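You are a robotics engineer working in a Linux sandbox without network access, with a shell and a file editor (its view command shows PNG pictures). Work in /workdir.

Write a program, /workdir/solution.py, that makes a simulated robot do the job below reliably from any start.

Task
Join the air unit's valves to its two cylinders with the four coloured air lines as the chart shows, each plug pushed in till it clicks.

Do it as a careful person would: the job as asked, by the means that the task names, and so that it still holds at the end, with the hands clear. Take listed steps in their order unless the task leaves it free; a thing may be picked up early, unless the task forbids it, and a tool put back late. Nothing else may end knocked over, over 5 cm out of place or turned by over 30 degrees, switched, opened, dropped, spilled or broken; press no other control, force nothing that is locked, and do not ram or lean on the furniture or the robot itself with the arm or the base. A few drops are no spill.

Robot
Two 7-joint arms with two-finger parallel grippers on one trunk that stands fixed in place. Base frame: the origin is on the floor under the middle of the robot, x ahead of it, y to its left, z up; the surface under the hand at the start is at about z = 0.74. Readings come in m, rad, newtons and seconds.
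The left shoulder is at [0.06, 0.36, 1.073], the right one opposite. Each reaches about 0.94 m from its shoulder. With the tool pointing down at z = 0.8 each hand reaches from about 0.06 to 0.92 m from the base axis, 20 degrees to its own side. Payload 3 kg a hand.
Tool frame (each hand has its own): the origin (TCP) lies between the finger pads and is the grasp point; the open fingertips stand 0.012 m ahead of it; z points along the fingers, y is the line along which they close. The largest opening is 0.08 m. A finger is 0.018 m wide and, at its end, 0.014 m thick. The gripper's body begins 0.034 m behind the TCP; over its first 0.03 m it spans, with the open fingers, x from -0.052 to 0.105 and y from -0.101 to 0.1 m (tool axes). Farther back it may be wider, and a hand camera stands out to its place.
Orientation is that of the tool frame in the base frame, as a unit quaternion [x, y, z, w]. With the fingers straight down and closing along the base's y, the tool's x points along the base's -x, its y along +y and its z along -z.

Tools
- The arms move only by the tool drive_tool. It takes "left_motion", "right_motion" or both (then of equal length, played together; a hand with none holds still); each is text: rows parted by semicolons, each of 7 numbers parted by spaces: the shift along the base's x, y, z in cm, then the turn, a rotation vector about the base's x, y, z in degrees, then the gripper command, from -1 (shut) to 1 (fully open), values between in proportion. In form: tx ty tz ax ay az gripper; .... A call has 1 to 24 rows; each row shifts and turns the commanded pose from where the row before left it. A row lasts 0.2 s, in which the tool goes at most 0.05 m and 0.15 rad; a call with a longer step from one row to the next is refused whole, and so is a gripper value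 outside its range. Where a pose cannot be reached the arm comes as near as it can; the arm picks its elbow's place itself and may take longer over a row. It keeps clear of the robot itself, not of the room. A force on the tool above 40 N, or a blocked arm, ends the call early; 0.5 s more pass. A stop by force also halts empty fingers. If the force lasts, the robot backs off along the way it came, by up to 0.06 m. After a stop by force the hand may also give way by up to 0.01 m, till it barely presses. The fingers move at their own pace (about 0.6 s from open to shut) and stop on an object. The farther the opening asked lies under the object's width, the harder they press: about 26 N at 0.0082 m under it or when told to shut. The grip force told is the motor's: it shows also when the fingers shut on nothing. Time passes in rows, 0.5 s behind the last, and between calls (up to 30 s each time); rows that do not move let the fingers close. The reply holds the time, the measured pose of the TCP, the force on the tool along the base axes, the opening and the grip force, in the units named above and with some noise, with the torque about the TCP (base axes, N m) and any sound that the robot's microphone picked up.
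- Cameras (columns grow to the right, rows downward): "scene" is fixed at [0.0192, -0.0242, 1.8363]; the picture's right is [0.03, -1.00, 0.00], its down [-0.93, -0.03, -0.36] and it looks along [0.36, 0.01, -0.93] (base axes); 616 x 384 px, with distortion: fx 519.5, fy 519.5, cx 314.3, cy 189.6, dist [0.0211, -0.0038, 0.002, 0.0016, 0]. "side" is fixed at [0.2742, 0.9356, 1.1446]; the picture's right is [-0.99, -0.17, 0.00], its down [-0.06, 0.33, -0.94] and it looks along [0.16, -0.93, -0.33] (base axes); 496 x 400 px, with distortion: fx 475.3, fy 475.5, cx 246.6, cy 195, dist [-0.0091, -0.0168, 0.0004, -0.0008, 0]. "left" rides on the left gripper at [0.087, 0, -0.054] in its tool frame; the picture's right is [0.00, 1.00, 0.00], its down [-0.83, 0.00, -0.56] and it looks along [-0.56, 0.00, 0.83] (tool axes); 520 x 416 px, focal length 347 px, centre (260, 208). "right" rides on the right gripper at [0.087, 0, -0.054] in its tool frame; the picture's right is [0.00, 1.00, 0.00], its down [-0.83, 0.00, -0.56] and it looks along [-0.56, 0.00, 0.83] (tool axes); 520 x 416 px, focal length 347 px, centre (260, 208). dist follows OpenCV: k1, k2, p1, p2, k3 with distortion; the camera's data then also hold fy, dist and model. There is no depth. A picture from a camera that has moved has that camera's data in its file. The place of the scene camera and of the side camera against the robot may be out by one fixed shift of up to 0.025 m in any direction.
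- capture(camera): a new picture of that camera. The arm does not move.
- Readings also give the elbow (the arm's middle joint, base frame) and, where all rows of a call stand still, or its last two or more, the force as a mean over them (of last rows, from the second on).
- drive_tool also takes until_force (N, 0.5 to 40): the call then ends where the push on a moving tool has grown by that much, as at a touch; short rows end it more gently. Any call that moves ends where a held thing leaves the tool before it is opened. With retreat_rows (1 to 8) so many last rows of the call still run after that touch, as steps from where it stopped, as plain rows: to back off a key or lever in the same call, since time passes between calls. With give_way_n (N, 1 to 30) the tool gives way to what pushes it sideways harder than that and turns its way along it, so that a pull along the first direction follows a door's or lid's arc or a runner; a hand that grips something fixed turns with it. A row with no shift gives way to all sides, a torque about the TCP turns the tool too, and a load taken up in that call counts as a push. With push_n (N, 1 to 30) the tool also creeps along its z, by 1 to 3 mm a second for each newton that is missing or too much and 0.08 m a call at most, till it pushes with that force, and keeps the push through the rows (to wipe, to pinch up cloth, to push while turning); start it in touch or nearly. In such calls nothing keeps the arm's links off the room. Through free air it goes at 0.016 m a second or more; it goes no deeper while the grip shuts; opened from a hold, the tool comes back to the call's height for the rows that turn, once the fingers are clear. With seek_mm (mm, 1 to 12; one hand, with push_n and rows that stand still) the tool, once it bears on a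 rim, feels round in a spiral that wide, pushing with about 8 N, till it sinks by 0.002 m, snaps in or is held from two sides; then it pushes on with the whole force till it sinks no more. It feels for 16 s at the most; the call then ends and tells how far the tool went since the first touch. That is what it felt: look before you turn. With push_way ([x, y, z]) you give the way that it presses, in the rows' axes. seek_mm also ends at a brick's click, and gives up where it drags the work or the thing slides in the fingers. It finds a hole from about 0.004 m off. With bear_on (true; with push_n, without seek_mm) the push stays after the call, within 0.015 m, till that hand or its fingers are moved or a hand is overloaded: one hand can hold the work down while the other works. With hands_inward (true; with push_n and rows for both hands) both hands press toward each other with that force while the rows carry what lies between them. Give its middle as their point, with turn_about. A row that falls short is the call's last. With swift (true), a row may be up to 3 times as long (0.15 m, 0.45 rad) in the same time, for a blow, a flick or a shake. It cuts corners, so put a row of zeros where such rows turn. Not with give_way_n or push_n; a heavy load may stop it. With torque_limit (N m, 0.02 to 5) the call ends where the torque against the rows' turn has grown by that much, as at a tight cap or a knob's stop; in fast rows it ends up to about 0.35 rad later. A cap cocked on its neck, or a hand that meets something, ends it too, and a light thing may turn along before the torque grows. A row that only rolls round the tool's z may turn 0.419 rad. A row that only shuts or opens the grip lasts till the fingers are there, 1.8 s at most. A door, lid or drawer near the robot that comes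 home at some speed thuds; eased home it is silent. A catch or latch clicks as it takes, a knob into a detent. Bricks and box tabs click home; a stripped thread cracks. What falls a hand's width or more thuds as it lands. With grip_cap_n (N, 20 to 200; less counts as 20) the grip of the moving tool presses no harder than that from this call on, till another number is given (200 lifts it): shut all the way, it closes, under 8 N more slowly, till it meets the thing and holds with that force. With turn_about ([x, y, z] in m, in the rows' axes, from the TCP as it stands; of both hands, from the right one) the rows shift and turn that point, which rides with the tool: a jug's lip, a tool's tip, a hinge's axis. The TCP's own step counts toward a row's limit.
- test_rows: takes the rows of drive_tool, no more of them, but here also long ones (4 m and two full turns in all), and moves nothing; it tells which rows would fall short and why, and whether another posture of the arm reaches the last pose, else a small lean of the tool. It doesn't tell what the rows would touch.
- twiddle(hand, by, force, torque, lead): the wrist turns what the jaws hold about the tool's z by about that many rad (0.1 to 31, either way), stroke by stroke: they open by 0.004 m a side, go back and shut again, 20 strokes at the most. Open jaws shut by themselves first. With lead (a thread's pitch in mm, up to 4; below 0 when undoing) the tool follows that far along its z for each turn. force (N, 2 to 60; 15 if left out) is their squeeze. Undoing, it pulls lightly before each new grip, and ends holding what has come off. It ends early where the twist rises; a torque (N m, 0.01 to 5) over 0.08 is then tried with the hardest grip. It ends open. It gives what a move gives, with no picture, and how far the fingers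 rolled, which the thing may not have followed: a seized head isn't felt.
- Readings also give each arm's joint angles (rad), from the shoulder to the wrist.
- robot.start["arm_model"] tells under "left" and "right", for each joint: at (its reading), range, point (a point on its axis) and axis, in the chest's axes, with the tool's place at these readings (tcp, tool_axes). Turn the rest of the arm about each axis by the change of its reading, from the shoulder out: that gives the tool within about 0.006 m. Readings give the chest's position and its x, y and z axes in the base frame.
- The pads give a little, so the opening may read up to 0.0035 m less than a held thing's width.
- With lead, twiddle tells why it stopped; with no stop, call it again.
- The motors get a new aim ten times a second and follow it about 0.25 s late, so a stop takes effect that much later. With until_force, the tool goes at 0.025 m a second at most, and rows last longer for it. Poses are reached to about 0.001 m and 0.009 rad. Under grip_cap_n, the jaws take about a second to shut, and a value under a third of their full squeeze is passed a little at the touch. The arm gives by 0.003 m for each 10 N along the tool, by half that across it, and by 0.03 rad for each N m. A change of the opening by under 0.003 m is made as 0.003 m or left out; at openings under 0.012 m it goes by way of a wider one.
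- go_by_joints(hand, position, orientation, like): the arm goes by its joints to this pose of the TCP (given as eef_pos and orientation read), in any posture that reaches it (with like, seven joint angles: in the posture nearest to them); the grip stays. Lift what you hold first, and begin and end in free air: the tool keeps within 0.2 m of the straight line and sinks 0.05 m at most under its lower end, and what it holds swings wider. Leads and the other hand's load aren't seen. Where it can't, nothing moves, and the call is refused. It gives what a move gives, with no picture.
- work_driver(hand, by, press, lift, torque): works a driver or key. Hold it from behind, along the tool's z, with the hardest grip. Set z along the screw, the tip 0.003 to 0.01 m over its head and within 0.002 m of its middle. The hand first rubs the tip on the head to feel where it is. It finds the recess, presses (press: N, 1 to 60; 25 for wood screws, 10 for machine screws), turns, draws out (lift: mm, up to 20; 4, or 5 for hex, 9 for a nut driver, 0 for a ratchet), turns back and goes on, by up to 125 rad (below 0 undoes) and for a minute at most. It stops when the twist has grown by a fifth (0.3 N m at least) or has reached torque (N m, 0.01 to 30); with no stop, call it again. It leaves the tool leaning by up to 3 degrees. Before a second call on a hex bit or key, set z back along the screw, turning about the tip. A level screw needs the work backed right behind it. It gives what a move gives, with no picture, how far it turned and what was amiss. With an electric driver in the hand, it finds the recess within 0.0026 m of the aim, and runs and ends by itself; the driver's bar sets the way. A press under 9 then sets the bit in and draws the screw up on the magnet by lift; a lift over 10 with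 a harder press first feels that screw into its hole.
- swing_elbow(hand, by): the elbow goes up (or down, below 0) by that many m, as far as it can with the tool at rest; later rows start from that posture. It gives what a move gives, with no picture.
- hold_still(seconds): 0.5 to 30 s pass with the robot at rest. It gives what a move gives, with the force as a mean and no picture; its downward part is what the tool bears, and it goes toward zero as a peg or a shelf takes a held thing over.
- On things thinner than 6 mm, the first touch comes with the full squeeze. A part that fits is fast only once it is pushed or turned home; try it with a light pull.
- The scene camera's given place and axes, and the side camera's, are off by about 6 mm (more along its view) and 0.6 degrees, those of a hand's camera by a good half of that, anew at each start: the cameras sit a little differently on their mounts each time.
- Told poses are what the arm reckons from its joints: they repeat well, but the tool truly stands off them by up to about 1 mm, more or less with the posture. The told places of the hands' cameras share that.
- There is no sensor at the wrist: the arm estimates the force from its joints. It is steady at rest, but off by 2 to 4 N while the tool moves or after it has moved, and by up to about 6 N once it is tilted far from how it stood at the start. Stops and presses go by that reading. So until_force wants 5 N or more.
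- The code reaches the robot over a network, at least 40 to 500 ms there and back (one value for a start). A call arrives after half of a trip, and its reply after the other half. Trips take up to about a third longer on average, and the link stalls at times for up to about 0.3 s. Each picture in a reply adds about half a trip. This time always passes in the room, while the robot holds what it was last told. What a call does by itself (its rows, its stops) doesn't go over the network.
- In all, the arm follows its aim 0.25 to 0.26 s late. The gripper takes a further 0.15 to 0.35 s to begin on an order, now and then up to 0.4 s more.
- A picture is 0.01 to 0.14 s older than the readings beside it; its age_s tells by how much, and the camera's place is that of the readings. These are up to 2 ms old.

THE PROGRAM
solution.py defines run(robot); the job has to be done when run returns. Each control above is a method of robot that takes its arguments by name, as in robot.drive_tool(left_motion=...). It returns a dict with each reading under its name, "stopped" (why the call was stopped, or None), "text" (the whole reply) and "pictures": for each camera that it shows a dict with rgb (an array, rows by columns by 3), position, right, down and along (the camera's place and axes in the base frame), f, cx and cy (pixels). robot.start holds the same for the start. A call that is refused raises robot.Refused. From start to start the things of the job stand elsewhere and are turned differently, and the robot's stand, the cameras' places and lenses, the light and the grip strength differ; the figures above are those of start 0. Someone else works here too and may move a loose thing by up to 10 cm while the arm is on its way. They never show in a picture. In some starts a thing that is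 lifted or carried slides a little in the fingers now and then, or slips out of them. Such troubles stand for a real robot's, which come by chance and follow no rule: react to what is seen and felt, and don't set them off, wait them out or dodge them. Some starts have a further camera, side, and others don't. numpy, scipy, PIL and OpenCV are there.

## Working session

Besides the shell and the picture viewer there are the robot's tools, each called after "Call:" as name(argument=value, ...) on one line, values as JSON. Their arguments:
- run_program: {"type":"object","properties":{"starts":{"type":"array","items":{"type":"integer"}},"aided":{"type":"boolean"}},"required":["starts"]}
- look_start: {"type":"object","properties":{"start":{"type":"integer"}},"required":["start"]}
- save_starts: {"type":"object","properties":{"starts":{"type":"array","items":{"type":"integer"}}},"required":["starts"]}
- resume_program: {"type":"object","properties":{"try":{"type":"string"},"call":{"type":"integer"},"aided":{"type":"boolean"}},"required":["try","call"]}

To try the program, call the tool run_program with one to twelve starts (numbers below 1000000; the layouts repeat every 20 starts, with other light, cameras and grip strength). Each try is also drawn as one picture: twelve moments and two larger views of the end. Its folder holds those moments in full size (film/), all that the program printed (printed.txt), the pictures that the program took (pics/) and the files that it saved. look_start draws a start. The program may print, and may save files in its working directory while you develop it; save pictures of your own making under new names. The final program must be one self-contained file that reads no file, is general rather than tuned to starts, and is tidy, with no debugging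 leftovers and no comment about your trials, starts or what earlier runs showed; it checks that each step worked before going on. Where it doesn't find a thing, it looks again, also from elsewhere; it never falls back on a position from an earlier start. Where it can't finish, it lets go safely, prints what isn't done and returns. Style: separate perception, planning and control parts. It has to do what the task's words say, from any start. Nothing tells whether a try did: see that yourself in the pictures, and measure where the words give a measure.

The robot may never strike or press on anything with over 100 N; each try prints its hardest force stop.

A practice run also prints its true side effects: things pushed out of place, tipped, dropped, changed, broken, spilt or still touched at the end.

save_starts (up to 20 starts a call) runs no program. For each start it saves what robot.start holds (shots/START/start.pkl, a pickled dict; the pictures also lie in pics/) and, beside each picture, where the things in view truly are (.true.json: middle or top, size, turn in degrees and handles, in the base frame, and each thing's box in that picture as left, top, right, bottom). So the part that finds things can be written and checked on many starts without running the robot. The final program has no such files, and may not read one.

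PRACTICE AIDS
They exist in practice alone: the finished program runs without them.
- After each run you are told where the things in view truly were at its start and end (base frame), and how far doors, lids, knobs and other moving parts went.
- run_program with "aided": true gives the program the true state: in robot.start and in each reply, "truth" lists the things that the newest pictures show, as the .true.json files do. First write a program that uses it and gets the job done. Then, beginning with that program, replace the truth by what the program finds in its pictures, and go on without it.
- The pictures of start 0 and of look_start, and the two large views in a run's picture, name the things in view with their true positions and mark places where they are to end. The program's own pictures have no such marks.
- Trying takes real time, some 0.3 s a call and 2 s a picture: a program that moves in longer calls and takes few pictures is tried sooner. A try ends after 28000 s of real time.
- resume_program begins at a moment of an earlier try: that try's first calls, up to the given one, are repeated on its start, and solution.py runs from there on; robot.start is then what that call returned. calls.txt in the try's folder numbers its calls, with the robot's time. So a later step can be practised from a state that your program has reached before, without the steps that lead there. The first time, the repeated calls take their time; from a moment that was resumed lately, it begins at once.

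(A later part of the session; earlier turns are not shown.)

```bash
cd /workdir && cat src/2_plan.py
```

```text
# ======================================================================================
# Planning
# ======================================================================================

SHOULDER = np.array([0.06, 0.36, 1.073])
WRIST = np.array([0.0, 0.0, -0.207])    # in tool axes
WRIST_OFFSET = 0.088                    # from there toward the shoulder, to where the forearm ends

LEAN = np.radians(6)                    # lifts the gripper's front over the valves' buttons
STEEP_LEAN = np.radians(17)             # for a plug that lies close under the ports
BACK_LEAN = np.radians(-16)             # for a plug that lies close to the shoulder
HOVER = 0.09
HANG_HEIGHT = 0.37                      # a line held at this height hangs free of the table
LIFT_OFF = (0.295, 0.345)               # between these heights its other plug leaves the table

# The unit's left half as blocks on the table: (x from, x to, y from, y to, top).
UNIT_BLOCKS = ((-0.022, 0.088, 0.0, 0.25, 0.004), (0.009, 0.057, 0.115, 0.21, 0.055), (0.022, 0.042, 0.21, 0.24, 0.04),
               (0.009, 0.085, 0.0, 0.078, 0.056), (0.022, 0.05, 0.0, 0.076, 0.087))
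CHART_BLOCKS = ((-0.11, 0.16, -0.22, 0.22, 0.07), (-0.06, 0.16, -0.22, 0.22, 0.14),
                (-0.02, 0.16, -0.22, 0.22, 0.21), (0.02, 0.16, -0.22, 0.22, 0.28))


# ---- Room to move ---------------------------------------------------------------------

def wrist_heading(hand, pose):
    """The tool's heading, counted the way round that the wrist can turn, and what is left of its range."""
    x, y, _ = pose.position - SHOULDER * [1, SIDES[hand], 1]
    middle = np.arctan2(y, x) - SIDES[hand] * np.radians(45)
    turn = wrapped(pose.heading - middle)
    return middle + turn, np.radians(155) - abs(turn)


def strain(hand, *poses):
    """How badly these poses suit the arm: it grows as the arm is stretched or folded, to infinity out of reach."""
    x, y, z = (np.array([pose.to_base(WRIST) for pose in poses]) - SHOULDER * [1, SIDES[hand], 1]).T
    outward = np.hypot(x, y) - WRIST_OFFSET
    longest, shortest = np.hypot(outward, z).max(), np.hypot(outward, np.maximum(z, 0)).min()
    if longest > 0.705 or shortest < 0.185 or any(wrist_heading(hand, pose)[1] < 0 for pose in poses):
        return np.inf
    return 2 * longest + 50 * max(0.0, 0.215 - shortest)


def poses_between(hand, start, end, spacing):
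    """Evenly spaced poses from start to end."""
    swing = (wrist_heading(hand, end)[0] - wrist_heading(hand, start)[0]) * UP
    tilt = (Rotation.from_rotvec(-swing) * Rotation.from_matrix(end.axes @ start.axes.T)).as_rotvec()
    shift = end.position - start.position
    count = int(np.ceil(max(np.linalg.norm(shift) / spacing, np.linalg.norm(swing + tilt) / 0.125, 1)))
    return [Pose(start.position + share * shift,
                 (Rotation.from_rotvec(share * swing) * Rotation.from_rotvec(share * tilt)).as_matrix() @ start.axes)
            for share in np.linspace(0, 1, count + 1)]


def hand_underside(opening):
    """Points on the fingers, the gripper's body, its camera and the wrist, in tool axes."""
    def sheet(x_from, x_to, half_width, z):
        return grid(np.linspace(x_from, x_to, int((x_to - x_from) / 0.008) + 2),
                    np.linspace(-half_width, half_width, int(half_width / 0.004) + 2), [z])

    finger = np.vstack([grid([-0.009, 0, 0.009], [0, 0.007, 0.014], [0.012]), grid([-0.011, 0.011], [0.018], [-0.005]),
                        grid([-0.012, 0.012], [0.025], [-0.02])]) + [0, opening / 2, 0]
    wrist = [[0.09 * np.cos(a), 0.09 * np.sin(a), z] for a in np.arange(0, 6.2, 0.3) for z in (-0.1, -0.2)]
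    return np.vstack([finger, finger * [1, -1, 1], sheet(-0.032, 0.032, 0.102, -0.034),
                      sheet(-0.052, -0.036, 0.04, -0.04), sheet(0.065, 0.105, 0.025, -0.036), wrist])


class Room:
    """What the hands must keep off: the unit, the plugs in its ports and the chart."""

    def __init__(self, unit, chart, filled_ports):
        self.unit, self.chart, self.filled_ports = unit, chart, filled_ports
        blocks = [*UNIT_BLOCKS, *[(x0, x1, -y1, -y0, top) for x0, x1, y0, y1, top in UNIT_BLOCKS]]
        blocks += [(0.0, 0.009, y - 0.009, y + 0.009, 0.051) for y in PORT_OFFSETS]
        blocks += [(-0.036, 0.0, y - 0.0075, y + 0.0075, 0.0495) for y in PORT_OFFSETS[sorted(filled_ports)]]
        self.solids = [(unit.frame, np.array(blocks))] + ([(chart.frame, np.array(CHART_BLOCKS))] if chart else [])

    def distance(self, points):
        """From the nearest of these points to the nearest block; below 0 inside one."""
        nearest = np.inf
        for frame, blocks in self.solids:
            x, y, z = frame.to_local(points).T[..., None]
            gaps = np.stack([np.maximum(blocks[:, 0] - x, x - blocks[:, 1]),
                             np.maximum(blocks[:, 2] - y, y - blocks[:, 3]), z - blocks[:, 4]])
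            nearest = min(nearest, (np.linalg.norm(np.maximum(gaps, 0), axis=0) + np.minimum(gaps.max(0), 0)).min())
        return nearest

    def clearance(self, pose, opening):
        return self.distance(pose.to_base(hand_underside(opening)))

    def spot(self, x, y, z, heading=0.0, lean=LEAN):
        """A pose of the tool, given in the unit's frame."""
        return tool_pose(self.unit.frame.to_base([x, y, z]), self.unit.heading + heading, lean)

    def parking(self, hand):
        """Where a hand waits, out of the other one's way."""
        return self.spot(-0.12, 0.52 * SIDES[hand], HANG_HEIGHT, lean=0.0)

    def raised(self, pose, height):
        return pose.shifted(max(0.0, self.unit.table + height - pose.position[2]) * UP)

    def route(self, hand, start, end):
        """Up, across and down, no higher than it has to be."""
        for height in (0.075, 0.12, 0.2, HANG_HEIGHT):
            across = [self.raised(start, height), self.raised(end, height)]
            if all(self.clearance(pose, 0.04) > 0.012 for pose in poses_between(hand, *across, 0.02)):
                break
        return [*across, end]

    def seated_port(self, colour):
        """The port that holds one plug of that line, or None."""
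        return next((port for port in self.chart.lines[colour] if port in self.filled_ports), None)


# ---- Grasps ---------------------------------------------------------------------------

@dataclass(frozen=True)
class Grasp:
    """A pose of the tool at a lying plug. grip is the TCP in the plug's frame."""
    pose: Pose
    lean: float
    grip: np.ndarray
    opening: float
    cost: float


def swept_by_fingers(pose, opening):
    """Points of the table that the fingers come down on and sweep as they shut."""
    points = grid(np.linspace(-0.01, 0.01, 9), np.linspace(0.006, opening / 2 + 0.015, 10), [0.012])
    return pose.to_base(np.vstack([points, points * [1, -1, 1]]))


def plan_grasp(hand, plug, view, room, backward=False):
    """The best way to take a lying plug, or None.

    The fingers may come down askew, as the plug turns into line when they shut.
    """
    grasps = []
    for skew, lean in grid(np.radians([0, -12, 12, -24, 24, -36, 36]), [LEAN, STEEP_LEAN, BACK_LEAN]):
        fingertips = 0.012 * np.cos(lean) + 0.009 * abs(np.sin(lean))
        grip = np.array([0.012 * skew ** 2 - 0.002, 0.0, fingertips + 0.0022 - PLUG_RADIUS])
        pose = tool_pose(plug_frame(plug).to_base(grip), plug.heading + skew + backward * np.pi, lean)
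        if strain(hand, pose) == np.inf:
            continue
        for play in (0.012, 0.007):
            opening = play + 2 * (PLUG_RADIUS / np.cos(skew) + 0.009 * abs(np.tan(skew)))
            clearance = room.clearance(pose, opening)
            if clearance > 0.001:
                cost = (abs(skew) + 4 * abs(lean - LEAN) + 5 * (lean < 0) + 30 * (0.012 - play)
                        + 200 * max(0.0, 0.007 - clearance) + 30 * litter(view, swept_by_fingers(pose, opening), plug))
                grasps.append(Grasp(pose, lean, grip, opening, cost))
    return min(grasps, key=lambda grasp: grasp.cost, default=None)


def held_plug(tool, grasp, colour):
    """Where the plug is if the tool still holds it as it was grasped."""
    return Plug(colour, upright_pose(tool.position, tool.heading).to_base(-grasp.grip), tool.heading)


def seating_pose(room, port, tool, grasp, plug):
    """The tool's pose with the held plug home in that port; None if the plug has slid or tipped too far."""
    grip = plug_frame(plug).to_local(tool.position)
    pose = tool_pose(plug_frame(plug_in_port(room.unit, port, plug.colour)).to_base(grip), room.unit.heading,
                     grasp.lean - np.clip(plug.pitch, -np.radians(8), grasp.lean - np.radians(3)))
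    firm = np.linalg.norm(grip - grasp.grip) < 0.0045 and -np.radians(10) < plug.pitch < np.radians(6)
    return pose if firm and room.clearance(pose, 2 * PLUG_RADIUS) > 0.001 else None


# ---- Carrying a line ------------------------------------------------------------------

def lifting_route(room, grasp):
    """Lifts a line where it lies, clear of the unit, till it hangs, and takes it to the front of the unit."""
    x, y, _ = room.unit.frame.to_local(grasp.position)
    if x > -0.07 and abs(y) > 0.25:
        x, y = min(x, 0.06), np.sign(y) * max(abs(y), 0.31)
    else:
        x = np.clip(x, -0.1, -0.07)
    return [grasp.shifted(0.05 * UP), *(room.spot(x, y, height) for height in (*LIFT_OFF, HANG_HEIGHT)),
            room.spot(min(x, -0.07), y, HANG_HEIGHT)]


def landing_route(room, first, second, beyond):
    """Lowers a hanging line to its first port from that far beyond the second, where its other plug comes to lie.

    The hand moves on as it sinks, so the tube stays taut while that plug tips over.
    """
    y, span = PORT_OFFSETS[first], PORT_OFFSETS[second] - PORT_OFFSETS[first]
    slope = ((-0.075, 0.0, HANG_HEIGHT), (-0.075, 0.0, LIFT_OFF[1]), (-0.08, 0.04, 0.32), (-0.1, 0.11, 0.275),
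             (-0.13, 0.15, 0.19), (-0.14, np.inf, 0.095))
    return [room.spot(x, y + np.sign(span) * max(abs(span) + beyond - gone, 0.0), z, lean=LEAN if z > 0.25 else -LEAN)
            for x, gone, z in slope]


def landing_zone(room, first, second):
    """Points of the table that the line will cover as it comes down."""
    near, far = PORT_OFFSETS[first], PORT_OFFSETS[second]
    far += np.sign(far - near) * 0.07
    return room.unit.frame.to_base(grid(np.linspace(-0.18, -0.08, 6), np.linspace(near, far, 12), [0.0]))


def free_spot(room, hand, views, colour, point, heading=0.0):
    """A bare place of the table before the unit and near that point, where a plug of that line can be laid."""
    y, port = np.clip(room.unit.frame.to_local(point)[1], -0.2, 0.2), room.seated_port(colour)
    if port is not None:
        y = np.clip(y, PORT_OFFSETS[port] - 0.13, PORT_OFFSETS[port] + 0.13)
    patch = grid(np.linspace(-0.04, 0.04, 21), np.linspace(-0.04, 0.04, 21), [0.0])
    others = [other for other in HUES if other != colour]

    def cost(spot):
        pose = room.spot(*spot, heading)
        return (40 * max(litter(view, pose.position + patch, colours=others) for view in views)
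                + 6 * abs(spot[1] - y) + 10 * abs(spot[0] + 0.13) + min(strain(hand, pose), 10))

    return min(grid([-0.1, -0.13, -0.16], y + np.arange(-0.09, 0.091, 0.03), [0.0]), key=cost)


# ---- What to do next ------------------------------------------------------------------

@dataclass(frozen=True)
class Carry:
    """Take this end with this hand to this port, or with no port to a free spot.

    A line whose other end is loose too is lifted till it hangs, and is then lowered along the landing.
    """
    end: LooseEnd
    hand: str
    backward: bool
    port: object
    landing: list
    cost: float

    @property
    def key(self):
        return self.end.plug.colour, self.hand, self.backward, self.port


@dataclass(frozen=True)
class Drag:
    """Pinch a tube at the first pose and draw it to the second, which brings its plug to where it can be taken."""
    OPENING = 0.02
    spot: TubeSpot
    hand: str
    start: Pose
    end: Pose
    cost: float

    @property
    def key(self):
        return self.spot.colour, self.hand, round(self.spot.rest / 0.03)


def plan_carries(colour, ends, room):
    """All ways to take a plug of that line. ends holds each colour's loose ends."""
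    others = [end for other in ends if other != colour for end in ends[other]]
    buried = any(lies_under(own.view, colour, own.tube, other.plug.colour, other.tube)
                 for own in ends[colour] for other in others)
    ports, carries = room.chart.lines[colour], []
    for end, hand, backward in product(ends[colour], HANDS, (False, True)):
        grasp = plan_grasp(hand, end.plug, end.view, room, backward)
        if grasp is None:
            continue
        cost = grasp.cost + 2.5 * buried
        carries.append(Carry(end, hand, backward, None, [], cost + 9 + strain(hand, grasp.pose)))
        for port, other_port in (ports, ports[::-1]):
            if backward or grasp.lean < 0 or port in room.filled_ports:
                continue
            poses = [grasp.pose, *(room.spot(x, PORT_OFFSETS[port], PORT_HEIGHT) for x in (-0.055, -0.02))]
            if other_port in room.filled_ports:
                carries.append(Carry(end, hand, backward, port, [], cost + strain(hand, *poses)))
                continue
            poses += lifting_route(room, grasp.pose)
            first_cost = cost + 4 + landing_cost(end, others, room, port, other_port)
            for beyond in (0.055, 0.03, 0.0):
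                landing = landing_route(room, port, other_port, beyond)
                carries.append(Carry(end, hand, backward, port, landing,
                                     first_cost - 18 * beyond + strain(hand, *poses, *landing)))
    return [carry for carry in carries if carry.cost < np.inf]


def landing_cost(end, others, room, first, second):
    """Counts against a line curling the wrong way, other lines in the way, and a long line laid before a short one.

    A line that itself lies before the unit is better taken early.
    """
    wrong_curl = (1 - end.curl * np.sign(PORT_OFFSETS[second] - PORT_OFFSETS[first])) / 2
    zone = landing_zone(room, first, second)[:, None, :2]
    in_the_way = any(np.linalg.norm(zone - other.tube[:, :2], axis=2).min() < 0.025 for other in others)
    covers = any(port not in room.filled_ports for port in range(min(first, second) + 1, max(first, second)))
    x, y, _ = room.unit.frame.to_local(end.plug.centre)
    before_unit = x < 0 and abs(y) < 0.24
    return 4 * wrong_curl + 3 * in_the_way + 2.5 * covers + 0.6 * (first not in VALVE_PORTS) - 1.2 * before_unit


def plan_drags(spots, room, views):
    """All ways to draw a line by one of these spots of its tube, till its loose plug lies in the open."""
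    drags, unit = [], room.unit
    for spot, hand in product(spots, HANDS):
        seated = room.seated_port(spot.colour)
        if seated is None:
            side, toward = np.sign(unit.frame.to_local(spot.point)[1]), spot.point
        else:
            side = np.sign(PORT_OFFSETS[list(room.chart.lines[spot.colour])].mean() - PORT_OFFSETS[seated])
            toward = unit.port(seated) + side * TUBE_LENGTH * unit.frame.axes[:, 1]
        heading = unit.heading + side * np.interp(spot.rest, [0.05, 0.13], np.radians([50, 90]))
        goal = (unit.frame.to_base(free_spot(room, hand, views, spot.colour, toward))
                - min(spot.rest, 0.09) * direction(heading) + 0.016 * UP)
        if seated is not None:
            tail = plug_frame(plug_in_port(unit, seated, spot.colour)).to_base([PLUG_TAIL, 0, 0])
            if np.linalg.norm(goal - tail) > TUBE_LENGTH - spot.rest:
                continue
        others, turn = [other for other in HUES if other != spot.colour], wrapped(heading - spot.heading)
        for skew, half_turn in grid(np.radians([0, -30, 30]), [0, np.pi]):
            start = tool_pose(spot.point + (0.012 - TUBE_RADIUS) * UP, spot.heading + skew + half_turn)
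            end = tool_pose(goal, start.heading + turn)
            clearance = min(room.clearance(start, Drag.OPENING), room.clearance(end.shifted(0.006 * UP), Drag.OPENING))
            if clearance > 0.002 and abs(wrist_heading(hand, end)[0] - wrist_heading(hand, start)[0] - turn) < 1:
                clutter = litter(spot.view, swept_by_fingers(start, Drag.OPENING), colours=others)
                cost = (0 if seated is not None else 9) + 15 * spot.rest + abs(skew) + 60 * clutter
                drags.append(Drag(spot, hand, start, end, cost + strain(hand, start, end)))
    return [drag for drag in drags if drag.cost < np.inf]
```

```bash
cd /workdir && cat src/1_see.py
```

```text
# ======================================================================================
# Perception
# ======================================================================================

def white_balanced(rgb):
    """The picture scaled so that its prevailing colour, that of the grey table, is neutral."""
    image = rgb.astype(np.float32) + 4
    pixels = image[::4, ::4].reshape(-1, 3)
    pixels = pixels[(pixels.max(1) < 245) & (pixels.min(1) > 45)]
    if len(pixels) < 200:
        return image / 255
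    shares = pixels / pixels.mean(1, keepdims=True)
    off = np.abs(shares - np.median(shares, axis=0)).max(1)
    cast = np.median(shares[off <= max(0.08, np.median(off))], axis=0)
    return image / cast / 255


def sample(image, pixels):
    return map_coordinates(image, [pixels[..., 1], pixels[..., 0]], order=1, mode="nearest")


def ramp(value, low, high):
    return np.clip((value - low) / (high - low), 0, 1)


class View:
    """A picture of a hand's camera. mount_error: that camera's true shift in tool axes, and its roll."""

    def __init__(self, picture, tool, opening, mount_error):
        self.tool, self.opening = tool, opening
        self.position = np.array(picture["position"]) + tool.axes @ mount_error[:3]
        roll = Rotation.from_euler("z", mount_error[3]).as_matrix()
        self.axes = roll @ np.array([picture["right"], picture["down"], picture["along"]])
        self.focal, self.middle = picture["f"], np.array([picture["cx"], picture["cy"]], float)
        self.rgb = white_balanced(picture["rgb"])
        self.grey = self.rgb.mean(2)
        self.hsv = cv2.cvtColor(self.rgb, cv2.COLOR_RGB2HSV)
        self.clear = self._not_fingers()
        self._tints = {}

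    def project(self, points):
        seen = (np.asarray(points) - self.position) @ self.axes.T
        return self.middle + self.focal * seen[..., :2] / np.maximum(seen[..., 2:], 1e-3)

    def rays(self, pixels):
        flat = (np.asarray(pixels, float) - self.middle) / self.focal
        return flat @ self.axes[:2] + self.axes[2]

    def at_height(self, pixels, height):
        rays = self.rays(pixels)
        return self.position + rays * (height - self.position[2]) / np.minimum(rays[..., 2:], -1e-3)

    def shows(self, points):
        return sample(self.clear, self.project(points)) > 0.99

    def pixels_per_metre(self, point):
        return self.focal / max((point - self.position) @ self.axes[2], 1e-3)

    def tint(self, colour):
        """How surely each pixel has that colour, from 0 to 1."""
        if colour not in self._tints:
            hue, saturation, value = cv2.split(self.hsv)
            off = np.abs((hue - HUES[colour] + 180) % 360 - 180)
            width = {"red": 18, "yellow": 13, "green": 35, "blue": 22}[colour]
            tint = ramp(off, width + 4, width - 4) * ramp(saturation, 0.25, 0.55) * ramp(value, 0.07, 0.13)
            self._tints[colour] = tint.astype(np.float32)
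        return self._tints[colour]

    def colour_strength(self, colour):
        """How strongly each pixel leans toward that colour; unlike the tint, this still shows under a sheen."""
        pure = cv2.cvtColor(np.float32([[[HUES[colour], 1, 1]]]), cv2.COLOR_HSV2RGB)[0, 0]
        pure -= pure.mean()
        return np.sqrt(np.maximum(self.rgb @ pure / (pure @ pure) / (self.grey + 0.3), 0)).astype(np.float32)

    def _not_fingers(self):
        clear = np.zeros(self.grey.shape, np.float32)
        clear[1:-1, 1:-1] = 1
        tip = grid([-0.0095, 0.0095], [0.0, 0.016], [-0.006, 0.0125])
        link = np.vstack([grid([-0.0105, 0.0105], [0.007, 0.018], [-0.005]),
                          grid([-0.012, 0.012], [0.016, 0.032], [-0.034])])
        for side in (-1, 1):
            for part in (tip, link):
                corners = self.tool.to_base((part + [0, self.opening / 2, 0]) * [1, side, 1])
                cv2.fillConvexPoly(clear, cv2.convexHull(np.rint(self.project(corners)).astype(np.int32)), 0)
        return clear


def blobs(mask):
    """Middles and areas of the patches of a mask."""
    _, _, stats, middles = cv2.connectedComponentsWithStats(mask.astype(np.uint8))
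    return middles[1:], stats[1:, cv2.CC_STAT_AREA]


# ---- The hand camera's own place ------------------------------------------------------

def pad_outline(opening):
    """Points on the edges of both dark finger pads in tool axes, each with a point just outside."""
    edges_mm = (((8.55, 2.0, 10.3), (8.55, 8.0, 10.3), (0, 0, 1), 8),
                ((8.55, 9.5, 10.0), (8.55, 9.6, -3.0), (0, 1, 0), 12),
                ((6.5, 7.9, -5.6), (-7.0, 7.9, -5.6), (0, 1, 0), 10),
                ((-8.55, 1.5, -5.1), (-8.55, 7.0, -5.1), (-1, 0, 0), 6))
    rows = [(point, np.subtract(end, start), outward)
            for start, end, outward, count in edges_mm for point in np.linspace(start, end, count)]
    points, along, outward = (np.array(column) / 1000 for column in zip(*rows))
    points += [0, opening / 2, 0]
    return tuple(np.vstack([part, part * [1, -1, 1]]) for part in (points, along, outward))


def pad_edges(view):
    """The pads' outline in the base frame, and its outward normals in the picture."""
    local, along, outward = pad_outline(view.opening)
    points = view.tool.to_base(local)
    told = view.project(points)
    normals = (view.project(view.tool.to_base(local + 0.01 * along)) - told)[:, ::-1] * [1, -1]
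    normals /= np.linalg.norm(normals, axis=1, keepdims=True)
    sides = np.sign(((view.project(view.tool.to_base(local + outward)) - told) * normals).sum(1))
    return points, normals * sides[:, None]


def find_mount_error(views):
    """A hand camera's shift and roll off its told place, from the pads in uncorrected views, or None."""
    outlines = [(view, *pad_edges(view)) for view in views]

    def seen(view, points, error):
        pixels = view.project(points - (error[..., :3] @ view.tool.axes.T)[..., None, :])
        return pixels + error[..., None, 3:] * (pixels - view.middle)[..., ::-1] * [-1, 1]

    def contrast(image, pixels, across):
        return sample(image, pixels + across) - sample(image, pixels - across)

    sideways = np.arange(-0.012, 0.0121, 0.0007)
    shifts = grid(sideways, sideways, np.arange(-0.02, 0.0201, 0.002)) @ views[0].axes @ views[0].tool.axes
    errors = np.pad(shifts, ((0, 0), (0, 1)))
    scores = 0
    for view, points, normals in outlines:
        soft = cv2.GaussianBlur(np.sqrt(view.grey), (0, 0), 1.8)
        scores = scores + np.clip(contrast(soft, seen(view, points, errors), normals), -0.06, 0.06).mean(1)
    error = errors[np.argmax(scores)]
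    for reach in (5.0, 2.0):
        edges = []
        for view, points, normals in outlines:
            trials = seen(view, points, error) + np.linspace(-reach, reach, 41)[:, None, None] * normals
            steps = contrast(cv2.GaussianBlur(view.grey, (0, 0), 0.7), trials, 0.6 * normals)
            pixels = trials[steps.argmax(0), np.arange(len(points))]
            found = (steps.max(0) > 0.016) & (pixels[:, 1] < len(view.grey) - 3)
            edges.append((view, points[found], normals[found], pixels[found]))
        if sum(len(edge[1]) for edge in edges) < 20 * len(views):
            return None
        fit = least_squares(lambda e: np.concatenate([((seen(view, points, e) - pixels) * normals).sum(1)
                                                      for view, points, normals, pixels in edges]),
                            error, loss="soft_l1", f_scale=0.5, x_scale=1e-3)
        error = fit.x
    return error if np.median(np.abs(fit.fun)) < 1.3 else None


# ---- The air unit ---------------------------------------------------------------------

def match_row(points, offsets, tolerance):
    """Lays a row of marks with these leftward offsets on points in a plane.

    Returns (score, middle, heading, index of the nearest point per mark) of the best fit, or None.
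    """
    best = None
    gaps = offsets[:, None] - offsets[None, :]
    for left, right in grid(np.arange(len(points)), np.arange(len(points))):
        step = points[left] - points[right]
        length = np.linalg.norm(step)
        if step[1] <= 0.7 * length:
            continue
        for a, b in np.argwhere((np.abs(gaps - length) < tolerance) & (gaps > 0.04)):
            middle = (points[left] + points[right] - (offsets[a] + offsets[b]) * step / length) / 2
            misses = np.linalg.norm((middle + np.outer(offsets, step / length))[:, None] - points, axis=2)
            score = np.clip(1 - (misses.min(1) / tolerance) ** 2, 0, 1).sum()
            if best is None or score > best[0]:
                best = (score, middle, np.arctan2(-step[0], step[1]), misses.argmin(1))
    return best


def port_rings(view):
    """Pixels of the blue patches that have a port ring's size and lie beside brass."""
    middles, areas = blobs(view.tint("blue") * view.clear > 0.4)
    brass = maximum_filter(view.tint("yellow"), 13)
    scales = np.array([view.pixels_per_metre(p) for p in view.at_height(middles, NOMINAL_TABLE + PORT_HEIGHT)])
    areas = areas / np.maximum(scales, 1) ** 2
    return middles[(areas > 15e-6) & (areas < 300e-6) & (sample(brass, middles) > 0.3)]


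def find_unit(views):
    """The unit's rough place from its row of blue port rings, or None."""
    rings = [port_rings(view) for view in views]
    best = None
    for table in NOMINAL_TABLE + np.arange(-0.08, 0.081, 0.004):
        points = np.vstack([view.at_height(pixels, table + PORT_HEIGHT + 0.002) for view, pixels in zip(views, rings)])
        match = match_row(points[:, :2], PORT_OFFSETS, 0.006)
        if match and (best is None or match[0] > best[0]):
            best = (*match[:3], table)
    if best is None or best[0] < 5.2:
        return None
    _, middle, heading, table = best
    return Unit(upright_pose([*middle, table], heading))


def find_port_hole(view, unit, index, reach):
    """The pixel of an empty port's hole, sought within reach of where the unit has it, or None."""
    step, half = 0.00025, 26
    port = unit.port(index)
    span = np.arange(-half - round(reach / step), half + round(reach / step) + 1) * step
    face = port + span[None, :, None] * unit.frame.axes[:, 1] + span[:, None, None] * UP
    pixels = view.project(face)
    patch = np.dstack([sample(np.ascontiguousarray(view.rgb[..., c]), pixels) for c in range(3)])
    radius = np.hypot(*np.meshgrid(*[np.arange(-half, half + 1) * step] * 2))
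    shades = np.array([[0.16, 0.16, 0.17], [0.45, 0.46, 0.5], [0.1, 0.3, 0.55]], np.float32)
    model = shades[np.digitize(radius, [0.0031, 0.0039])]
    sight = (port - view.position) / np.linalg.norm(port - view.position)
    blur = 0.9 / view.pixels_per_metre(port) / step
    model = cv2.GaussianBlur(model, (0, 0), blur, sigmaY=blur / max(np.hypot(*sight[:2]), 0.3))
    scores = cv2.matchTemplate(patch, model, cv2.TM_CCOEFF_NORMED, mask=(radius <= 0.0062).astype(np.float32))
    scores = np.where(np.abs(scores) <= 1, scores, 0)
    row, column = np.unravel_index(scores.argmax(), scores.shape)
    ring = pixels[row:row + 2 * half + 1, column:column + 2 * half + 1][(radius > 0.0048) & (radius < 0.006)]
    if scores.max() < 0.6 or sample(view.clear, ring).min() < 0.99 or sample(view.tint("blue"), ring).mean() < 0.5:
        return None
    return pixels[row + half, column + half]


def refine_unit(unit, views, reach):
    """Fits the unit to the port holes in close views. Returns it with the ports that agree."""
    holes = [(view, index, find_port_hole(view, unit, index, reach))
             for view in views for index in range(len(PORT_OFFSETS)) if view.shows([unit.port(index)])[0]]
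    holes = [hole for hole in holes if hole[2] is not None]

    def moved(change):
        return Unit(upright_pose(unit.frame.position + change[:3], unit.heading + change[3]))

    def misses(change):
        placed = moved(change)
        return np.ravel([view.project(placed.port(index)) - pixel for view, index, pixel in holes])

    if not holes:
        return unit, []
    spread = np.array([1, 1, 1, 5]) * reach / 2
    fit = least_squares(lambda change: np.r_[misses(change), 0.5 * change / spread], np.zeros(4),
                        loss="soft_l1", x_scale=spread)
    errors = np.linalg.norm(misses(fit.x).reshape(-1, 2), axis=1)
    return moved(fit.x), [index for (_, index, _), error in zip(holes, errors) if error < 2.5]


# ---- The chart ------------------------------------------------------------------------

def read_chart(view, table):
    """The chart's place and its four connections, from the colours of its port dots, or None."""
    points, colours = [], []
    for colour in HUES:
        depth = cv2.distanceTransform((view.tint(colour) * view.clear > 0.3).astype(np.uint8), cv2.DIST_L2, 5)
        depth = cv2.GaussianBlur(depth, (0, 0), 1.0)
        for pixel in blobs((depth == maximum_filter(depth, 13)) & (depth > 1.8))[0]:
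            point = view.at_height(pixel, table + CHART_DOT_HEIGHT)
            if 0.0032 < sample(depth, pixel[None])[0] / view.pixels_per_metre(point) < 0.008:
                points.append(point[:2])
                colours.append(colour)
    match = match_row(np.reshape(points, (-1, 2)), CHART_DOTS, 0.007)
    if match is None or match[0] < 7.05:
        return None
    _, middle, heading, dots = match
    lines = {}
    for colour in HUES:
        ports = [port for port, dot in enumerate(dots) if colours[dot] == colour]
        if len(ports) != 2 or (ports[0] in VALVE_PORTS) == (ports[1] in VALVE_PORTS):
            return None
        lines[colour] = tuple(sorted(ports, key=lambda port: port not in VALVE_PORTS))
    return Chart(upright_pose([*middle, table], heading), lines)


# ---- The plugs ------------------------------------------------------------------------

def plug_frame(plug):
    side = direction(plug.heading + np.pi / 2)
    return Pose(plug.centre, np.column_stack([plug.axis, side, np.cross(plug.axis, side)]))


def plug_part_points(part):
    angles = np.linspace(0, 2 * np.pi, 20, endpoint=False)
    return np.array([[x, radius * np.cos(a), radius * np.sin(a)] for x, radius in part for a in angles])


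class PlugPicture:
    """The piece of a view around a plug, against which drawings of that plug are compared."""
    ZOOM = 3
    TUBE = ((-0.023, TUBE_RADIUS), (PLUG_TAIL, TUBE_RADIUS))
    PARTS = [(plug_part_points(part), (part[0][0] + part[-1][0]) / 2, coloured)
             for part, coloured in ((TUBE, 1), (PLUG_SLEEVE, 0), (PLUG_BODY, 1), (PLUG_NUT, 0))]

    def __init__(self, view, plug):
        self.view = view
        self.scale = min(1.0, 1600 / view.pixels_per_metre(plug.centre))
        self.size = int(0.064 * view.pixels_per_metre(plug.centre) * self.scale)
        self.corner = view.project(plug.centre) - self.size / 2 / self.scale
        pixels = self.corner + grid(*[np.arange(self.size)] * 2).reshape(self.size, self.size, 2)[..., ::-1] / self.scale
        self.tint = sample(view.tint(plug.colour), pixels)
        self.clear = sample(view.clear, pixels)

    def drawing(self, plug):
        """How much of each pixel the plug's coloured parts would cover."""
        frame = plug_frame(plug)
        camera_along = frame.to_local(self.view.position)[0]
        canvas = np.zeros((self.size * self.ZOOM,) * 2, np.uint8)
        for points, _, coloured in sorted(self.PARTS, key=lambda part: -abs(part[1] - camera_along)):
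            pixels = ((self.view.project(frame.to_base(points)) - self.corner) * self.scale + 0.5) * self.ZOOM - 0.5
            hull = cv2.convexHull(np.rint(np.clip(pixels, -1e4, 1e4) * 16).astype(np.int32))
            cv2.fillConvexPoly(canvas, hull, 255 * coloured, cv2.LINE_AA, 4)
        return cv2.resize(canvas, (self.size,) * 2, interpolation=cv2.INTER_AREA).astype(np.float32) / 255

    def likeness(self, plug):
        """Overlap of drawing and picture near the plug: 1 where they are the same, 0 where they don't meet."""
        drawn = self.drawing(plug)
        near = np.minimum(4 * cv2.blur(drawn, (self.size // 14 * 2 + 1,) * 2), 1) * self.clear
        return (np.minimum(drawn, self.tint) * near).sum() / ((np.maximum(drawn, self.tint) * near).sum() + 1)


def fit_plug(plug, picture, freedoms):
    """The plug moved to where it best matches the picture, and its likeness there.

    Each freedom is a typical step: the shift of the centre, then the change of heading and of pitch.
    """
    freedoms = np.array(freedoms)

    def moved(amounts):
        change = amounts @ freedoms
        return Plug(plug.colour, plug.centre + change[:3], wrapped(plug.heading + change[3]), plug.pitch + change[4])

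    def unlikeness(amounts):
        return -picture.likeness(moved(amounts))

    amounts = np.zeros(len(freedoms))
    for size in (1.0, -0.4):
        simplex = amounts + size * np.vstack([np.zeros(len(freedoms)), np.eye(len(freedoms))])
        fit = minimize(unlikeness, amounts, method="Nelder-Mead",
                       options={"initial_simplex": simplex, "xatol": 0.05, "fatol": 1e-3})
        amounts = fit.x
    return moved(amounts), -fit.fun


def tail_evidence(view, plug):
    """How clearly a black sleeve and then a thin tube follow behind the plug's body, from 0 to 1."""
    frame = plug_frame(plug)
    sleeve = view.project(frame.to_base(grid(np.linspace(-0.017, -0.011, 7), [-0.001, 0, 0.001], [0.001])))
    body = view.project(frame.to_base(grid([-0.005, 0, 0.005], [-0.002, 0.002], [0.004])))
    value = np.ascontiguousarray(view.hsv[..., 2])
    dark = ramp(np.percentile(sample(value, sleeve), 15) / max(np.median(sample(value, body)), 0.05), 0.9, 0.6)
    behind = view.project(frame.to_base(grid(np.linspace(-0.036, -0.02, 5), np.linspace(-0.01, 0.01, 21), [0.0])))
    tube = ramp(sample(view.tint(plug.colour), behind).reshape(5, -1).max(1), 0.1, 0.5).mean()
    return (dark + tube) / 2


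def hidden_by_chart(view, chart, point):
    outline = view.project(chart.frame.to_base(CHART_SHEET)).astype(np.float32)
    behind = (chart.frame.to_local(point) - CHART_SHEET[0])[0] > 0
    return behind and cv2.pointPolygonTest(outline, tuple(map(float, view.project(point))), False) >= 0


def find_plugs(view, colour, height, chart):
    """The plugs of that colour whose axes lie at about that height, the likeliest first."""
    depth = cv2.distanceTransform((view.tint(colour) * view.clear > 0.5).astype(np.uint8), cv2.DIST_L2, 5)
    depth = cv2.GaussianBlur(depth, (0, 0), 1.0)
    lying_flat = [[0.002, 0, 0, 0, 0], [0, 0.002, 0, 0, 0], [0, 0, 0, 0.2, 0]]
    found = []
    for pixel in blobs((depth == maximum_filter(depth, 7)) & (depth > 2.0))[0]:
        centre = view.at_height(pixel, height)
        radius = sample(depth, pixel[None])[0] / view.pixels_per_metre(centre)
        if not 0.004 < radius < 0.011 or np.linalg.norm(centre - view.position) > 0.8:
            continue
        if hidden_by_chart(view, chart, centre) or any(np.linalg.norm(centre - p.centre) < 0.009 for _, p in found):
            continue
        guesses = [Plug(colour, centre, heading) for heading in np.linspace(-np.pi, np.pi, 24, endpoint=False)]
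        picture = PlugPicture(view, guesses[0])
        guess = max(guesses, key=lambda g: picture.likeness(g) + 0.15 * tail_evidence(view, g))
        if picture.likeness(guess) < 0.45:
            continue
        fits = [fit_plug(g, picture, lying_flat) for g in (guess, replace(guess, heading=guess.heading + np.pi))]
        plug, likeness = max(fits, key=lambda fit: fit[1] + 0.3 * tail_evidence(view, fit[0]))
        evidence = tail_evidence(view, plug)
        whole = view.shows(plug.centre + np.outer([-0.02, 0.012], plug.axis)).all()
        if whole and likeness > 0.65 and evidence > 0.6:
            found.append((likeness + 0.3 * evidence, plug))
    return [plug for _, plug in sorted(found, key=lambda item: -item[0])]


def find_held_plug(view, expected):
    """The plug between the fingers, as it has slid or tipped along the pads; None if it isn't there.

    It is placed by the edges where tube, sleeve, body and nut meet along its top. A slide along the
    line of sight hardly shows, so only the slide across it is sought.
    """
    forward, side = direction(expected.heading), direction(expected.heading + np.pi / 2)
    across = np.cross(side, expected.centre - view.position)
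    shifts, pitches = grid(np.arange(-0.007, 0.0071, 0.0001), np.radians(np.arange(-20, 32, 0.5))).T
    centres = expected.centre + np.outer(shifts, across / np.linalg.norm(across))
    axes = np.outer(np.cos(pitches), forward) + np.outer(np.sin(pitches), UP)
    strength = cv2.blur(view.colour_strength(expected.colour), (5, 1))
    steps = []
    for along, radius, sign in ((PLUG_TAIL, TUBE_RADIUS, -1), (*PLUG_SLEEVE[-1], 1), (*PLUG_BODY[-1], -1)):
        pixels = view.project(centres + along * axes + radius * np.cross(axes, side))
        steps.append(sum(sign * weight * (sample(strength, pixels + [0, rows]) - sample(strength, pixels - [0, rows]))
                         for rows, weight in ((1.0, 1.0), (2.5, 0.3))))
    steps = np.maximum(steps, 0)
    best = np.sqrt(steps).sum(0).argmax()
    return Plug(expected.colour, centres[best], expected.heading, pitches[best]) if steps[:, best].min() > 0.1 else None


def plug_in_port(unit, port, colour, gap=0.0):
    forward = direction(unit.heading)
    return Plug(colour, unit.port(port) - (PLUG_SHOULDER + gap) * forward, unit.heading)


def find_port_gap(view, unit, port, colour):
    """How far the plug of that colour in that port stands out from fully home; None if none is seen there."""
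    home = plug_in_port(unit, port, colour)
    if not view.shows([home.centre])[0]:
        return None
    picture = PlugPicture(view, home)
    guess = max((plug_in_port(unit, port, colour, gap) for gap in np.arange(0, 0.0121, 0.003)), key=picture.likeness)
    freedoms = [[*0.002 * direction(unit.heading + turn), 0, 0] for turn in (0, np.pi / 2)]
    plug, likeness = fit_plug(guess, picture, freedoms)
    along, across, _ = plug_frame(home).to_local(plug.centre)
    return -along if likeness > 0.55 and abs(across) < 0.005 and -0.014 < along < 0.006 else None


# ---- The tubes ------------------------------------------------------------------------

def trace_tube(view, plug, table):
    """Follows the tube from a plug. Returns points along it and how far it has turned to the left."""
    step, bends = TRACE_STEP, np.radians(np.arange(-40, 41, 4))
    turns, tint = grid(bends, bends[::2]), view.tint(plug.colour) * view.clear
    point, heading = plug.centre + PLUG_TAIL * plug.axis, plug.heading + np.pi
    points = [point]
    while len(points) * step < TUBE_LENGTH:
        headings = heading + turns[:, :1] + turns[:, 1:] * np.repeat([0, 1, 2], 2)
        ahead = point + np.cumsum(step / 2 * np.stack([np.cos(headings), np.sin(headings), 0 * headings], -1), axis=1)
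        ahead[..., 2] = max(table + TUBE_RADIUS, point[2] - 0.003)
        tints = sample(tint, view.project(ahead)).mean(1)
        best = np.argmax(tints - 0.25 * turns[:, 0] ** 2 - 0.15 * np.diff(turns)[:, 0] ** 2)
        if tints[best] < 0.1:
            break
        point, heading = ahead[best, 1], headings[best, 1]
        points.append(point)
    return np.array(points), heading - plug.heading - np.pi


def lies_under(view, colour, points, other_colour, other_points):
    """Whether the other line is seen on top where the two cross."""
    own, other = (np.linspace(p[:-1], p[1:], 5, endpoint=False).reshape(-1, 3) for p in (points, other_points))
    if not len(own) or not len(other):
        return False
    crossing = view.project(own[np.linalg.norm(own[:, None, :2] - other[:, :2], axis=2).min(1) < 0.0025])
    lead = sample(view.tint(other_colour), crossing) - sample(view.tint(colour), crossing)
    return len(lead) > 0 and lead.max() > 0.3 and lead.mean() > 0


def litter(view, points, plug=None, colours=tuple(HUES)):
    """The share of these points of the table where a line of those colours lies, apart from that plug."""
    counted = view.clear.copy()
    if plug:
        body = view.project(plug_frame(plug).to_base(1.2 * plug_part_points(PLUG_BODY)))
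        cv2.fillConvexPoly(counted, cv2.convexHull(np.rint(body).astype(np.int32)), 0)
    pixels = view.project(points)
    tints = np.max([sample(view.tint(colour), pixels) for colour in colours], axis=0)
    return float(np.mean(tints * sample(counted, pixels)))


def find_loose_ends(views, colour, unit, chart, filled_ports):
    """The ends of that line which lie on the table, each from the view that shows it best."""
    height, sightings = unit.table + PLUG_RADIUS, []
    seated = [plug_in_port(unit, port, colour).centre for port in filled_ports.intersection(chart.lines[colour])]
    for view in views:
        for plug in find_plugs(view, colour, height, chart):
            on_table = unit.frame.to_local(plug.centre)[0] > -TABLE_DEPTH
            if on_table and all(np.linalg.norm(plug.centre - view.at_height(view.project(centre), height)) > 0.015
                                and np.linalg.norm(plug.centre - centre) < TUBE_LENGTH + 0.05 for centre in seated):
                sightings.append((view, plug))
    distinct = []
    for view, plug in sorted(sightings, key=lambda s: np.linalg.norm(s[1].centre - s[0].position)):
        if all(view is seen_in or np.linalg.norm(plug.centre - other.centre) > 0.013 for seen_in, other in distinct):
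            distinct.append((view, plug))
    ends = []
    for view, plug in distinct:
        tube, turn = trace_tube(view, plug, unit.table)
        offsets = [plug_frame(plug).to_local(other.centre)[1] for _, other in distinct if other is not plug]
        curl = -turn / np.pi if len(tube) >= 30 or not offsets else offsets[0] / 0.03
        ends.append(LooseEnd(plug, view, tube, float(np.clip(curl, -1, 1))))
    return ends



def find_tube_spots(views, colour, unit, chart, filled_ports, ends):
    """Places where that line's tube lies on the table, followed from its loose ends and from its seated plug."""
    traces = [(end.view, end.tube, True) for end in ends]
    for port in filled_ports.intersection(chart.lines[colour]):
        seated = plug_in_port(unit, port, colour)
        traces.append(max(((view, trace_tube(view, seated, unit.table)[0], False) for view in views),
                          key=lambda trace: len(trace[1])))
    spots = []
    for view, points, from_loose_end in traces:
        for index in range(3, len(points) - 1, 2):
            x, _, z = unit.frame.to_local(points[index])
            way = (points[index + 1] - points[index - 1]) * (-1 if from_loose_end else 1)
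            rest = (index * TRACE_STEP if from_loose_end else TUBE_LENGTH - index * TRACE_STEP) - PLUG_TAIL
            if x > 0.012 - TABLE_DEPTH and z < 2 * TUBE_RADIUS:
                spots.append(TubeSpot(colour, points[index], np.arctan2(way[1], way[0]), rest, view))
    return spots
```

```bash
cd /workdir && cat rep.py expH.py mkexp.sh; ls runs | tail -30; grep -h -E "touch|pushed" runs/019*/log.txt | head -150
```

```text
"""rep.py RUN: short report per start."""
import sys,glob,re,json,pickle,numpy as np
for d in sorted(glob.glob('runs/%03d_*'%int(sys.argv[1])),key=lambda d:int(d.split('start')[1])):
    L=open(d+'/log.txt').read().splitlines(); s=int(d.split('start')[1])
    c=lambda k:sum(k in l for l in L)
    gaps=[float(x) for l in L if '] gap' in l for x in re.findall(r'-?\d+\.\d*',l)]
    print(f"== {s} (layout {s%20}) grasps {c('] grasp')} snaps {c('heard: snap')} push30 {c('pushed 30')} surveys {c('] ends')}/{c('] moves')} gaps {min(gaps,default=0)}..{max(gaps,default=0)} unseen {sum(l.endswith('[]') and '] gap' in l for l in L)}")
    for l in L:
        if 'PRINT' in l or 'STOP' in l or ('heard' in l and 'snap' not in l): print('   ',l[:170])
def run(robot):
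    arms = Arms(robot); h='right'
    arms.asked_opening[h]=0.0
    p0=arms.pose(h)
    for f in (20,25,30):
        arms.drive({h:[np.zeros(6)]*8},push_n=f,push_way=[1.0,0,0])
        print(f,((arms.pose(h).position-p0.position)*1000).round(1),arms.reading[h+'_contact_force'],arms.clicks,arms.reading['time'],[l[:260] for l in arms.reading['text'].splitlines() if not l.startswith(('left_','right_','chest','time','truth'))][:3])
        if arms.clicks: break
#!/bin/bash
# mkexp.sh file : library + experiment -> solution.py
cd /workdir; (cat src/[0-4]_*.py; echo; echo "def log(*a): print(*a)"; cat $1) > solution.py; python3 -m py_compile solution.py
014_start63
014_start67
014_start69
014_start70
014_start74
014_start75
015_start69
016_start62
017_start62
018_start24
018_start5
018_start62
018_start63
018_start67
018_start69
018_start70
018_start74
019_start100
019_start101
019_start102
019_start106
019_start107
019_start108
019_start111
019_start113
019_start116
019_start117
019_start118
019_start119
020_start117
[27] touch [-12.8   0.4   0.4] 0 True
[28] pushed 22 [-0.6  0.7 -0.9] 1
[50] touch [-11.7   0.4  -0.2] 0 True
[51] pushed 22 [ 0.1  0.5 -0.2] 1
[78] touch [-8.2  0.2 -0.7] 0 True
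[79] pushed 22 [-4.7  1.6  1.9] 0
[80] pushed 30 [ 2.5  2.  -0.4] 1
[127] touch [-7.3  0.5 -0.7] 0 True
[128] pushed 22 [-5.3  0.2  2.2] 0
[129] pushed 30 [ 1.9  0.8 -0.6] 1
[155] touch [-7.6  0.1 -1. ] 0 True
[156] pushed 22 [-4.5 -0.7 -0.3] 0
[157] pushed 30 [ 2.6  0.2 -0.7] 1
[178] touch [-5.9  0.  -1.1] 0 True
[179] pushed 22 [ 0.1  0.7 -0.5] 1
[204] touch [-14.1  -1.1   0.1] 0 True
[205] pushed 22 [-1.4  0.5 -1.2] 1
[226] touch [-6.1  0.4 -1. ] 0 True
[227] pushed 22 [-1.7  1.1 -1.1] 1
[27] touch [-8.4 -0.3 -0.6] 0 True
[28] pushed 22 [-0.4 -0.7  0.8] 1
[49] touch [-10.4   0.1  -0.5] 0 True
[50] pushed 22 [ 0.2 -0.   0.3] 1
[77] touch [-10.6  -0.2  -0. ] 0 True
[78] pushed 22 [ 0.5 -0.1 -0.1] 1
[99] touch [-8.2 -0.2  0. ] 0 True
[100] pushed 22 [-0.3  0.9  0.7] 1
[125] touch [-6.  -0.2 -0.5] 0 True
[126] pushed 22 [-1.6  0.7 -0. ] 1
[147] touch [-5.6 -0.  -0.2] 0 True
[148] pushed 22 [-0.2  0.4  1.1] 1
[175] touch [-7.4 -0.  -0.9] 0 True
[176] pushed 22 [-0.2  0.6  0.3] 1
[197] touch [-10.4   0.1  -0. ] 0 True
[198] pushed 22 [-0.1 -0.3  0.8] 1
[27] touch [-11.2   0.3   0.1] 0 True
[28] pushed 22 [-0.7  0.8  0.6] 1
[49] touch [-6.8  0.2 -0. ] 0 True
[50] pushed 22 [1.2 1.  0.1] 1
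[76] touch [-6.   0.3 -0.5] 0 True
[77] pushed 22 [2.3 0.9 0.3] 1
[98] touch [-8.   0.5 -0.5] 0 True
[99] pushed 22 [-1.2  0.9 -0.1] 1
[124] touch [-7.2  0.3 -0.8] 0 True
[125] pushed 22 [ 0.5  0.9 -0.2] 1
[146] touch [-6.5  0.3 -0.3] 0 True
[147] pushed 22 [-3.4  1.   3.1] 0
[148] pushed 30 [ 4.   1.6 -0. ] 1
[174] touch [-7.2  0.4 -0.4] 0 True
[175] pushed 22 [-1.  -0.5  0.9] 0
[176] pushed 30 [ 2.2  0.  -0. ] 1
[197] touch [-8.6  0.1 -0.9] 0 True
[198] pushed 22 [-0.1 -0.1  1.2] 1
[27] touch [-7.9 -0.   0.3] 0 True
[28] pushed 22 [-0.2 -0.2  0.9] 1
[49] touch [-7.6  0.3 -0.2] 0 True
[50] pushed 22 [-4.3  0.9  1.1] 0
[51] pushed 30 [0.3 0.9 0.6] 1
[76] touch [-7.3 -0.  -0.3] 0 True
[77] pushed 22 [-0.   1.3  0.4] 1
[98] touch [-7.8  0.2 -0. ] 0 True
[99] pushed 22 [-0.6  0.6  0.7] 1
[124] touch [-5.7  0.3 -0.1] 0 True
[125] pushed 22 [-4.5  0.2  3.3] 0
[126] pushed 30 [-3.7 -0.3  2.4] 0
[131] touch [-5.   0.   0.2] 0 True
[132] pushed 22 [ 0.3  1.  -0.1] 1
[153] touch [-8.4  0.7  0.1] 0 True
[154] pushed 22 [-5.4 -0.1  3.6] 0
[155] pushed 30 [1.2 0.6 1.8] 1
[181] touch [-7.7 -0.1 -0. ] 0 True
[182] pushed 22 [ 0.4 -0.  -1.4] 1
[203] touch [-4.9  0.6 -0.1] 0 True
[204] pushed 22 [-4.   0.   2.5] 0
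[205] pushed 30 [ 1.9 -0.3  0.8] 1
[27] touch [-10.3   0.2  -0.5] 0 True
[28] pushed 22 [-1.6  0.5  0.5] 1
[49] touch [-10.    0.1  -0.1] 0 True
[50] pushed 22 [0.9 0.4 0.4] 1
[75] touch [-11.7   0.5  -0.3] 0 True
[76] pushed 22 [-1.2  0.3  0.1] 1
[97] touch [-6.1  0.7  0.4] 0 True
[98] pushed 22 [-0.   1.2  1.6] 1
[123] touch [-10.4   1.    0.2] 0 True
[124] pushed 22 [0.6 0.8 0.4] 1
[157] touch [-5.7  0.7 -0.5] 0 True
[158] pushed 22 [ 0.5  1.3 -0.2] 1
[185] touch [-14.4  -0.2  -0.3] 0 True
[186] pushed 22 [-2.8  1.   1.2] 1
[208] touch [-4.   0.5 -0.2] 0 True
[209] pushed 22 [ 1.5 -0.1  0.6] 1
[27] touch [-6.   0.3  0.2] 0 True
[28] pushed 22 [-4.1  0.1  3. ] 0
[29] pushed 30 [4.3 0.3 2.6] 1
[50] touch [-7.2  0.4 -0.4] 0 True
[51] pushed 22 [-3.   1.3 -0. ] 0
[52] pushed 30 [ 2.8  0.8 -0.1] 1
[77] touch [-8.1  0.1 -0.5] 0 True
[78] pushed 22 [-4.3 -0.2  1.5] 0
[79] pushed 30 [ 3.7  0.5 -0.3] 1
[100] touch [-8.8  0.3  0.1] 0 True
[101] pushed 22 [-5.  -0.   3.5] 0
[102] pushed 30 [3.7 0.7 0.2] 1
[128] touch [-8.5  0.1 -0.7] 0 True
[129] pushed 22 [-0.4  0.6  0. ] 1
[150] touch [-11.7   0.3  -0.1] 0 True
[151] pushed 22 [0.3 0.1 0.5] 1
[178] touch [-8.2  0.3 -0.3] 0 True
[179] pushed 22 [-3.8 -1.   2.4] 0
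[180] pushed 30 [1.1 0.7 1.9] 1
[225] touch [-7.1 -0.3 -0.8] 0 True
[226] pushed 22 [-0.5  1.  -0.3] 1
[27] touch [-7.7  0.5 -0.3] 0 True
[28] pushed 22 [-5.8  0.4  4.1] 0
[29] pushed 30 [-0.   1.9  1.1] 1
[50] touch [-8.   0.3 -0.8] 0 True
[51] pushed 22 [-4.7 -0.2  1.4] 0
[52] pushed 30 [ 0.3  0.8 -0.5] 1
[77] touch [-6.8  0.3 -1.3] 0 True
[78] pushed 22 [-4.4  0.7  3.1] 0
[79] pushed 30 [-3.8  1.   3. ] 0
[84] touch [-11.    0.   -0.4] 0 True
[85] pushed 22 [ 0.2  0.7 -0.1] 1
[106] touch [-5.6  0.3 -0.8] 0 True
[107] pushed 22 [-1.7  1.7  0.4] 0
[108] pushed 30 [0.3 1.2 0.5] 1
[133] touch [-7.8  0.6 -1. ] 0 True
[134] pushed 22 [-0.5  1.4  0.6] 1
[155] touch [-10.3   0.5  -0.1] 0 True
[156] pushed 22 [-2.9  0.6  1.9] 1
[221] touch [-14.5   0.5   0. ] 0 True
[222] pushed 22 [-5.5  1.2  3.3] 1
[290] touch [-7.   0.5 -0.6] 0 True
[291] pushed 22 [-5.6  0.8  2.9] 0
[292] pushed 30 [0.5 0.7 1.1] 1
[27] touch [-8.4  0.6 -0.4] 0 True
[28] pushed 22 [-4.5  0.3  4.3] 0
[29] pushed 30 [4.2 0.9 1.3] 1
[50] touch [-8.5  0.9 -0.3] 0 True
[51] pushed 22 [-5.5  1.5  2.8] 0
[52] pushed 30 [3.9 1.9 0.7] 1
[77] touch [-5.9  0.7 -0.8] 0 True
[78] pushed 22 [-3.6  1.8  0.4] 0
[79] pushed 30 [-2.9  1.6 -2.4] 0
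[84] touch [-11.6   0.5   0. ] 0 True
[85] pushed 22 [ 0.8  0.6 -1.1] 1
[106] touch [-11.9   0.5  -0.1] 0 True
[107] pushed 22 [-0.7  0.8  0.1] 1
[132] touch [-7.9  0.4 -0.5] 0 True
[133] pushed 22 [-0.3  1.5 -0.2] 1
```

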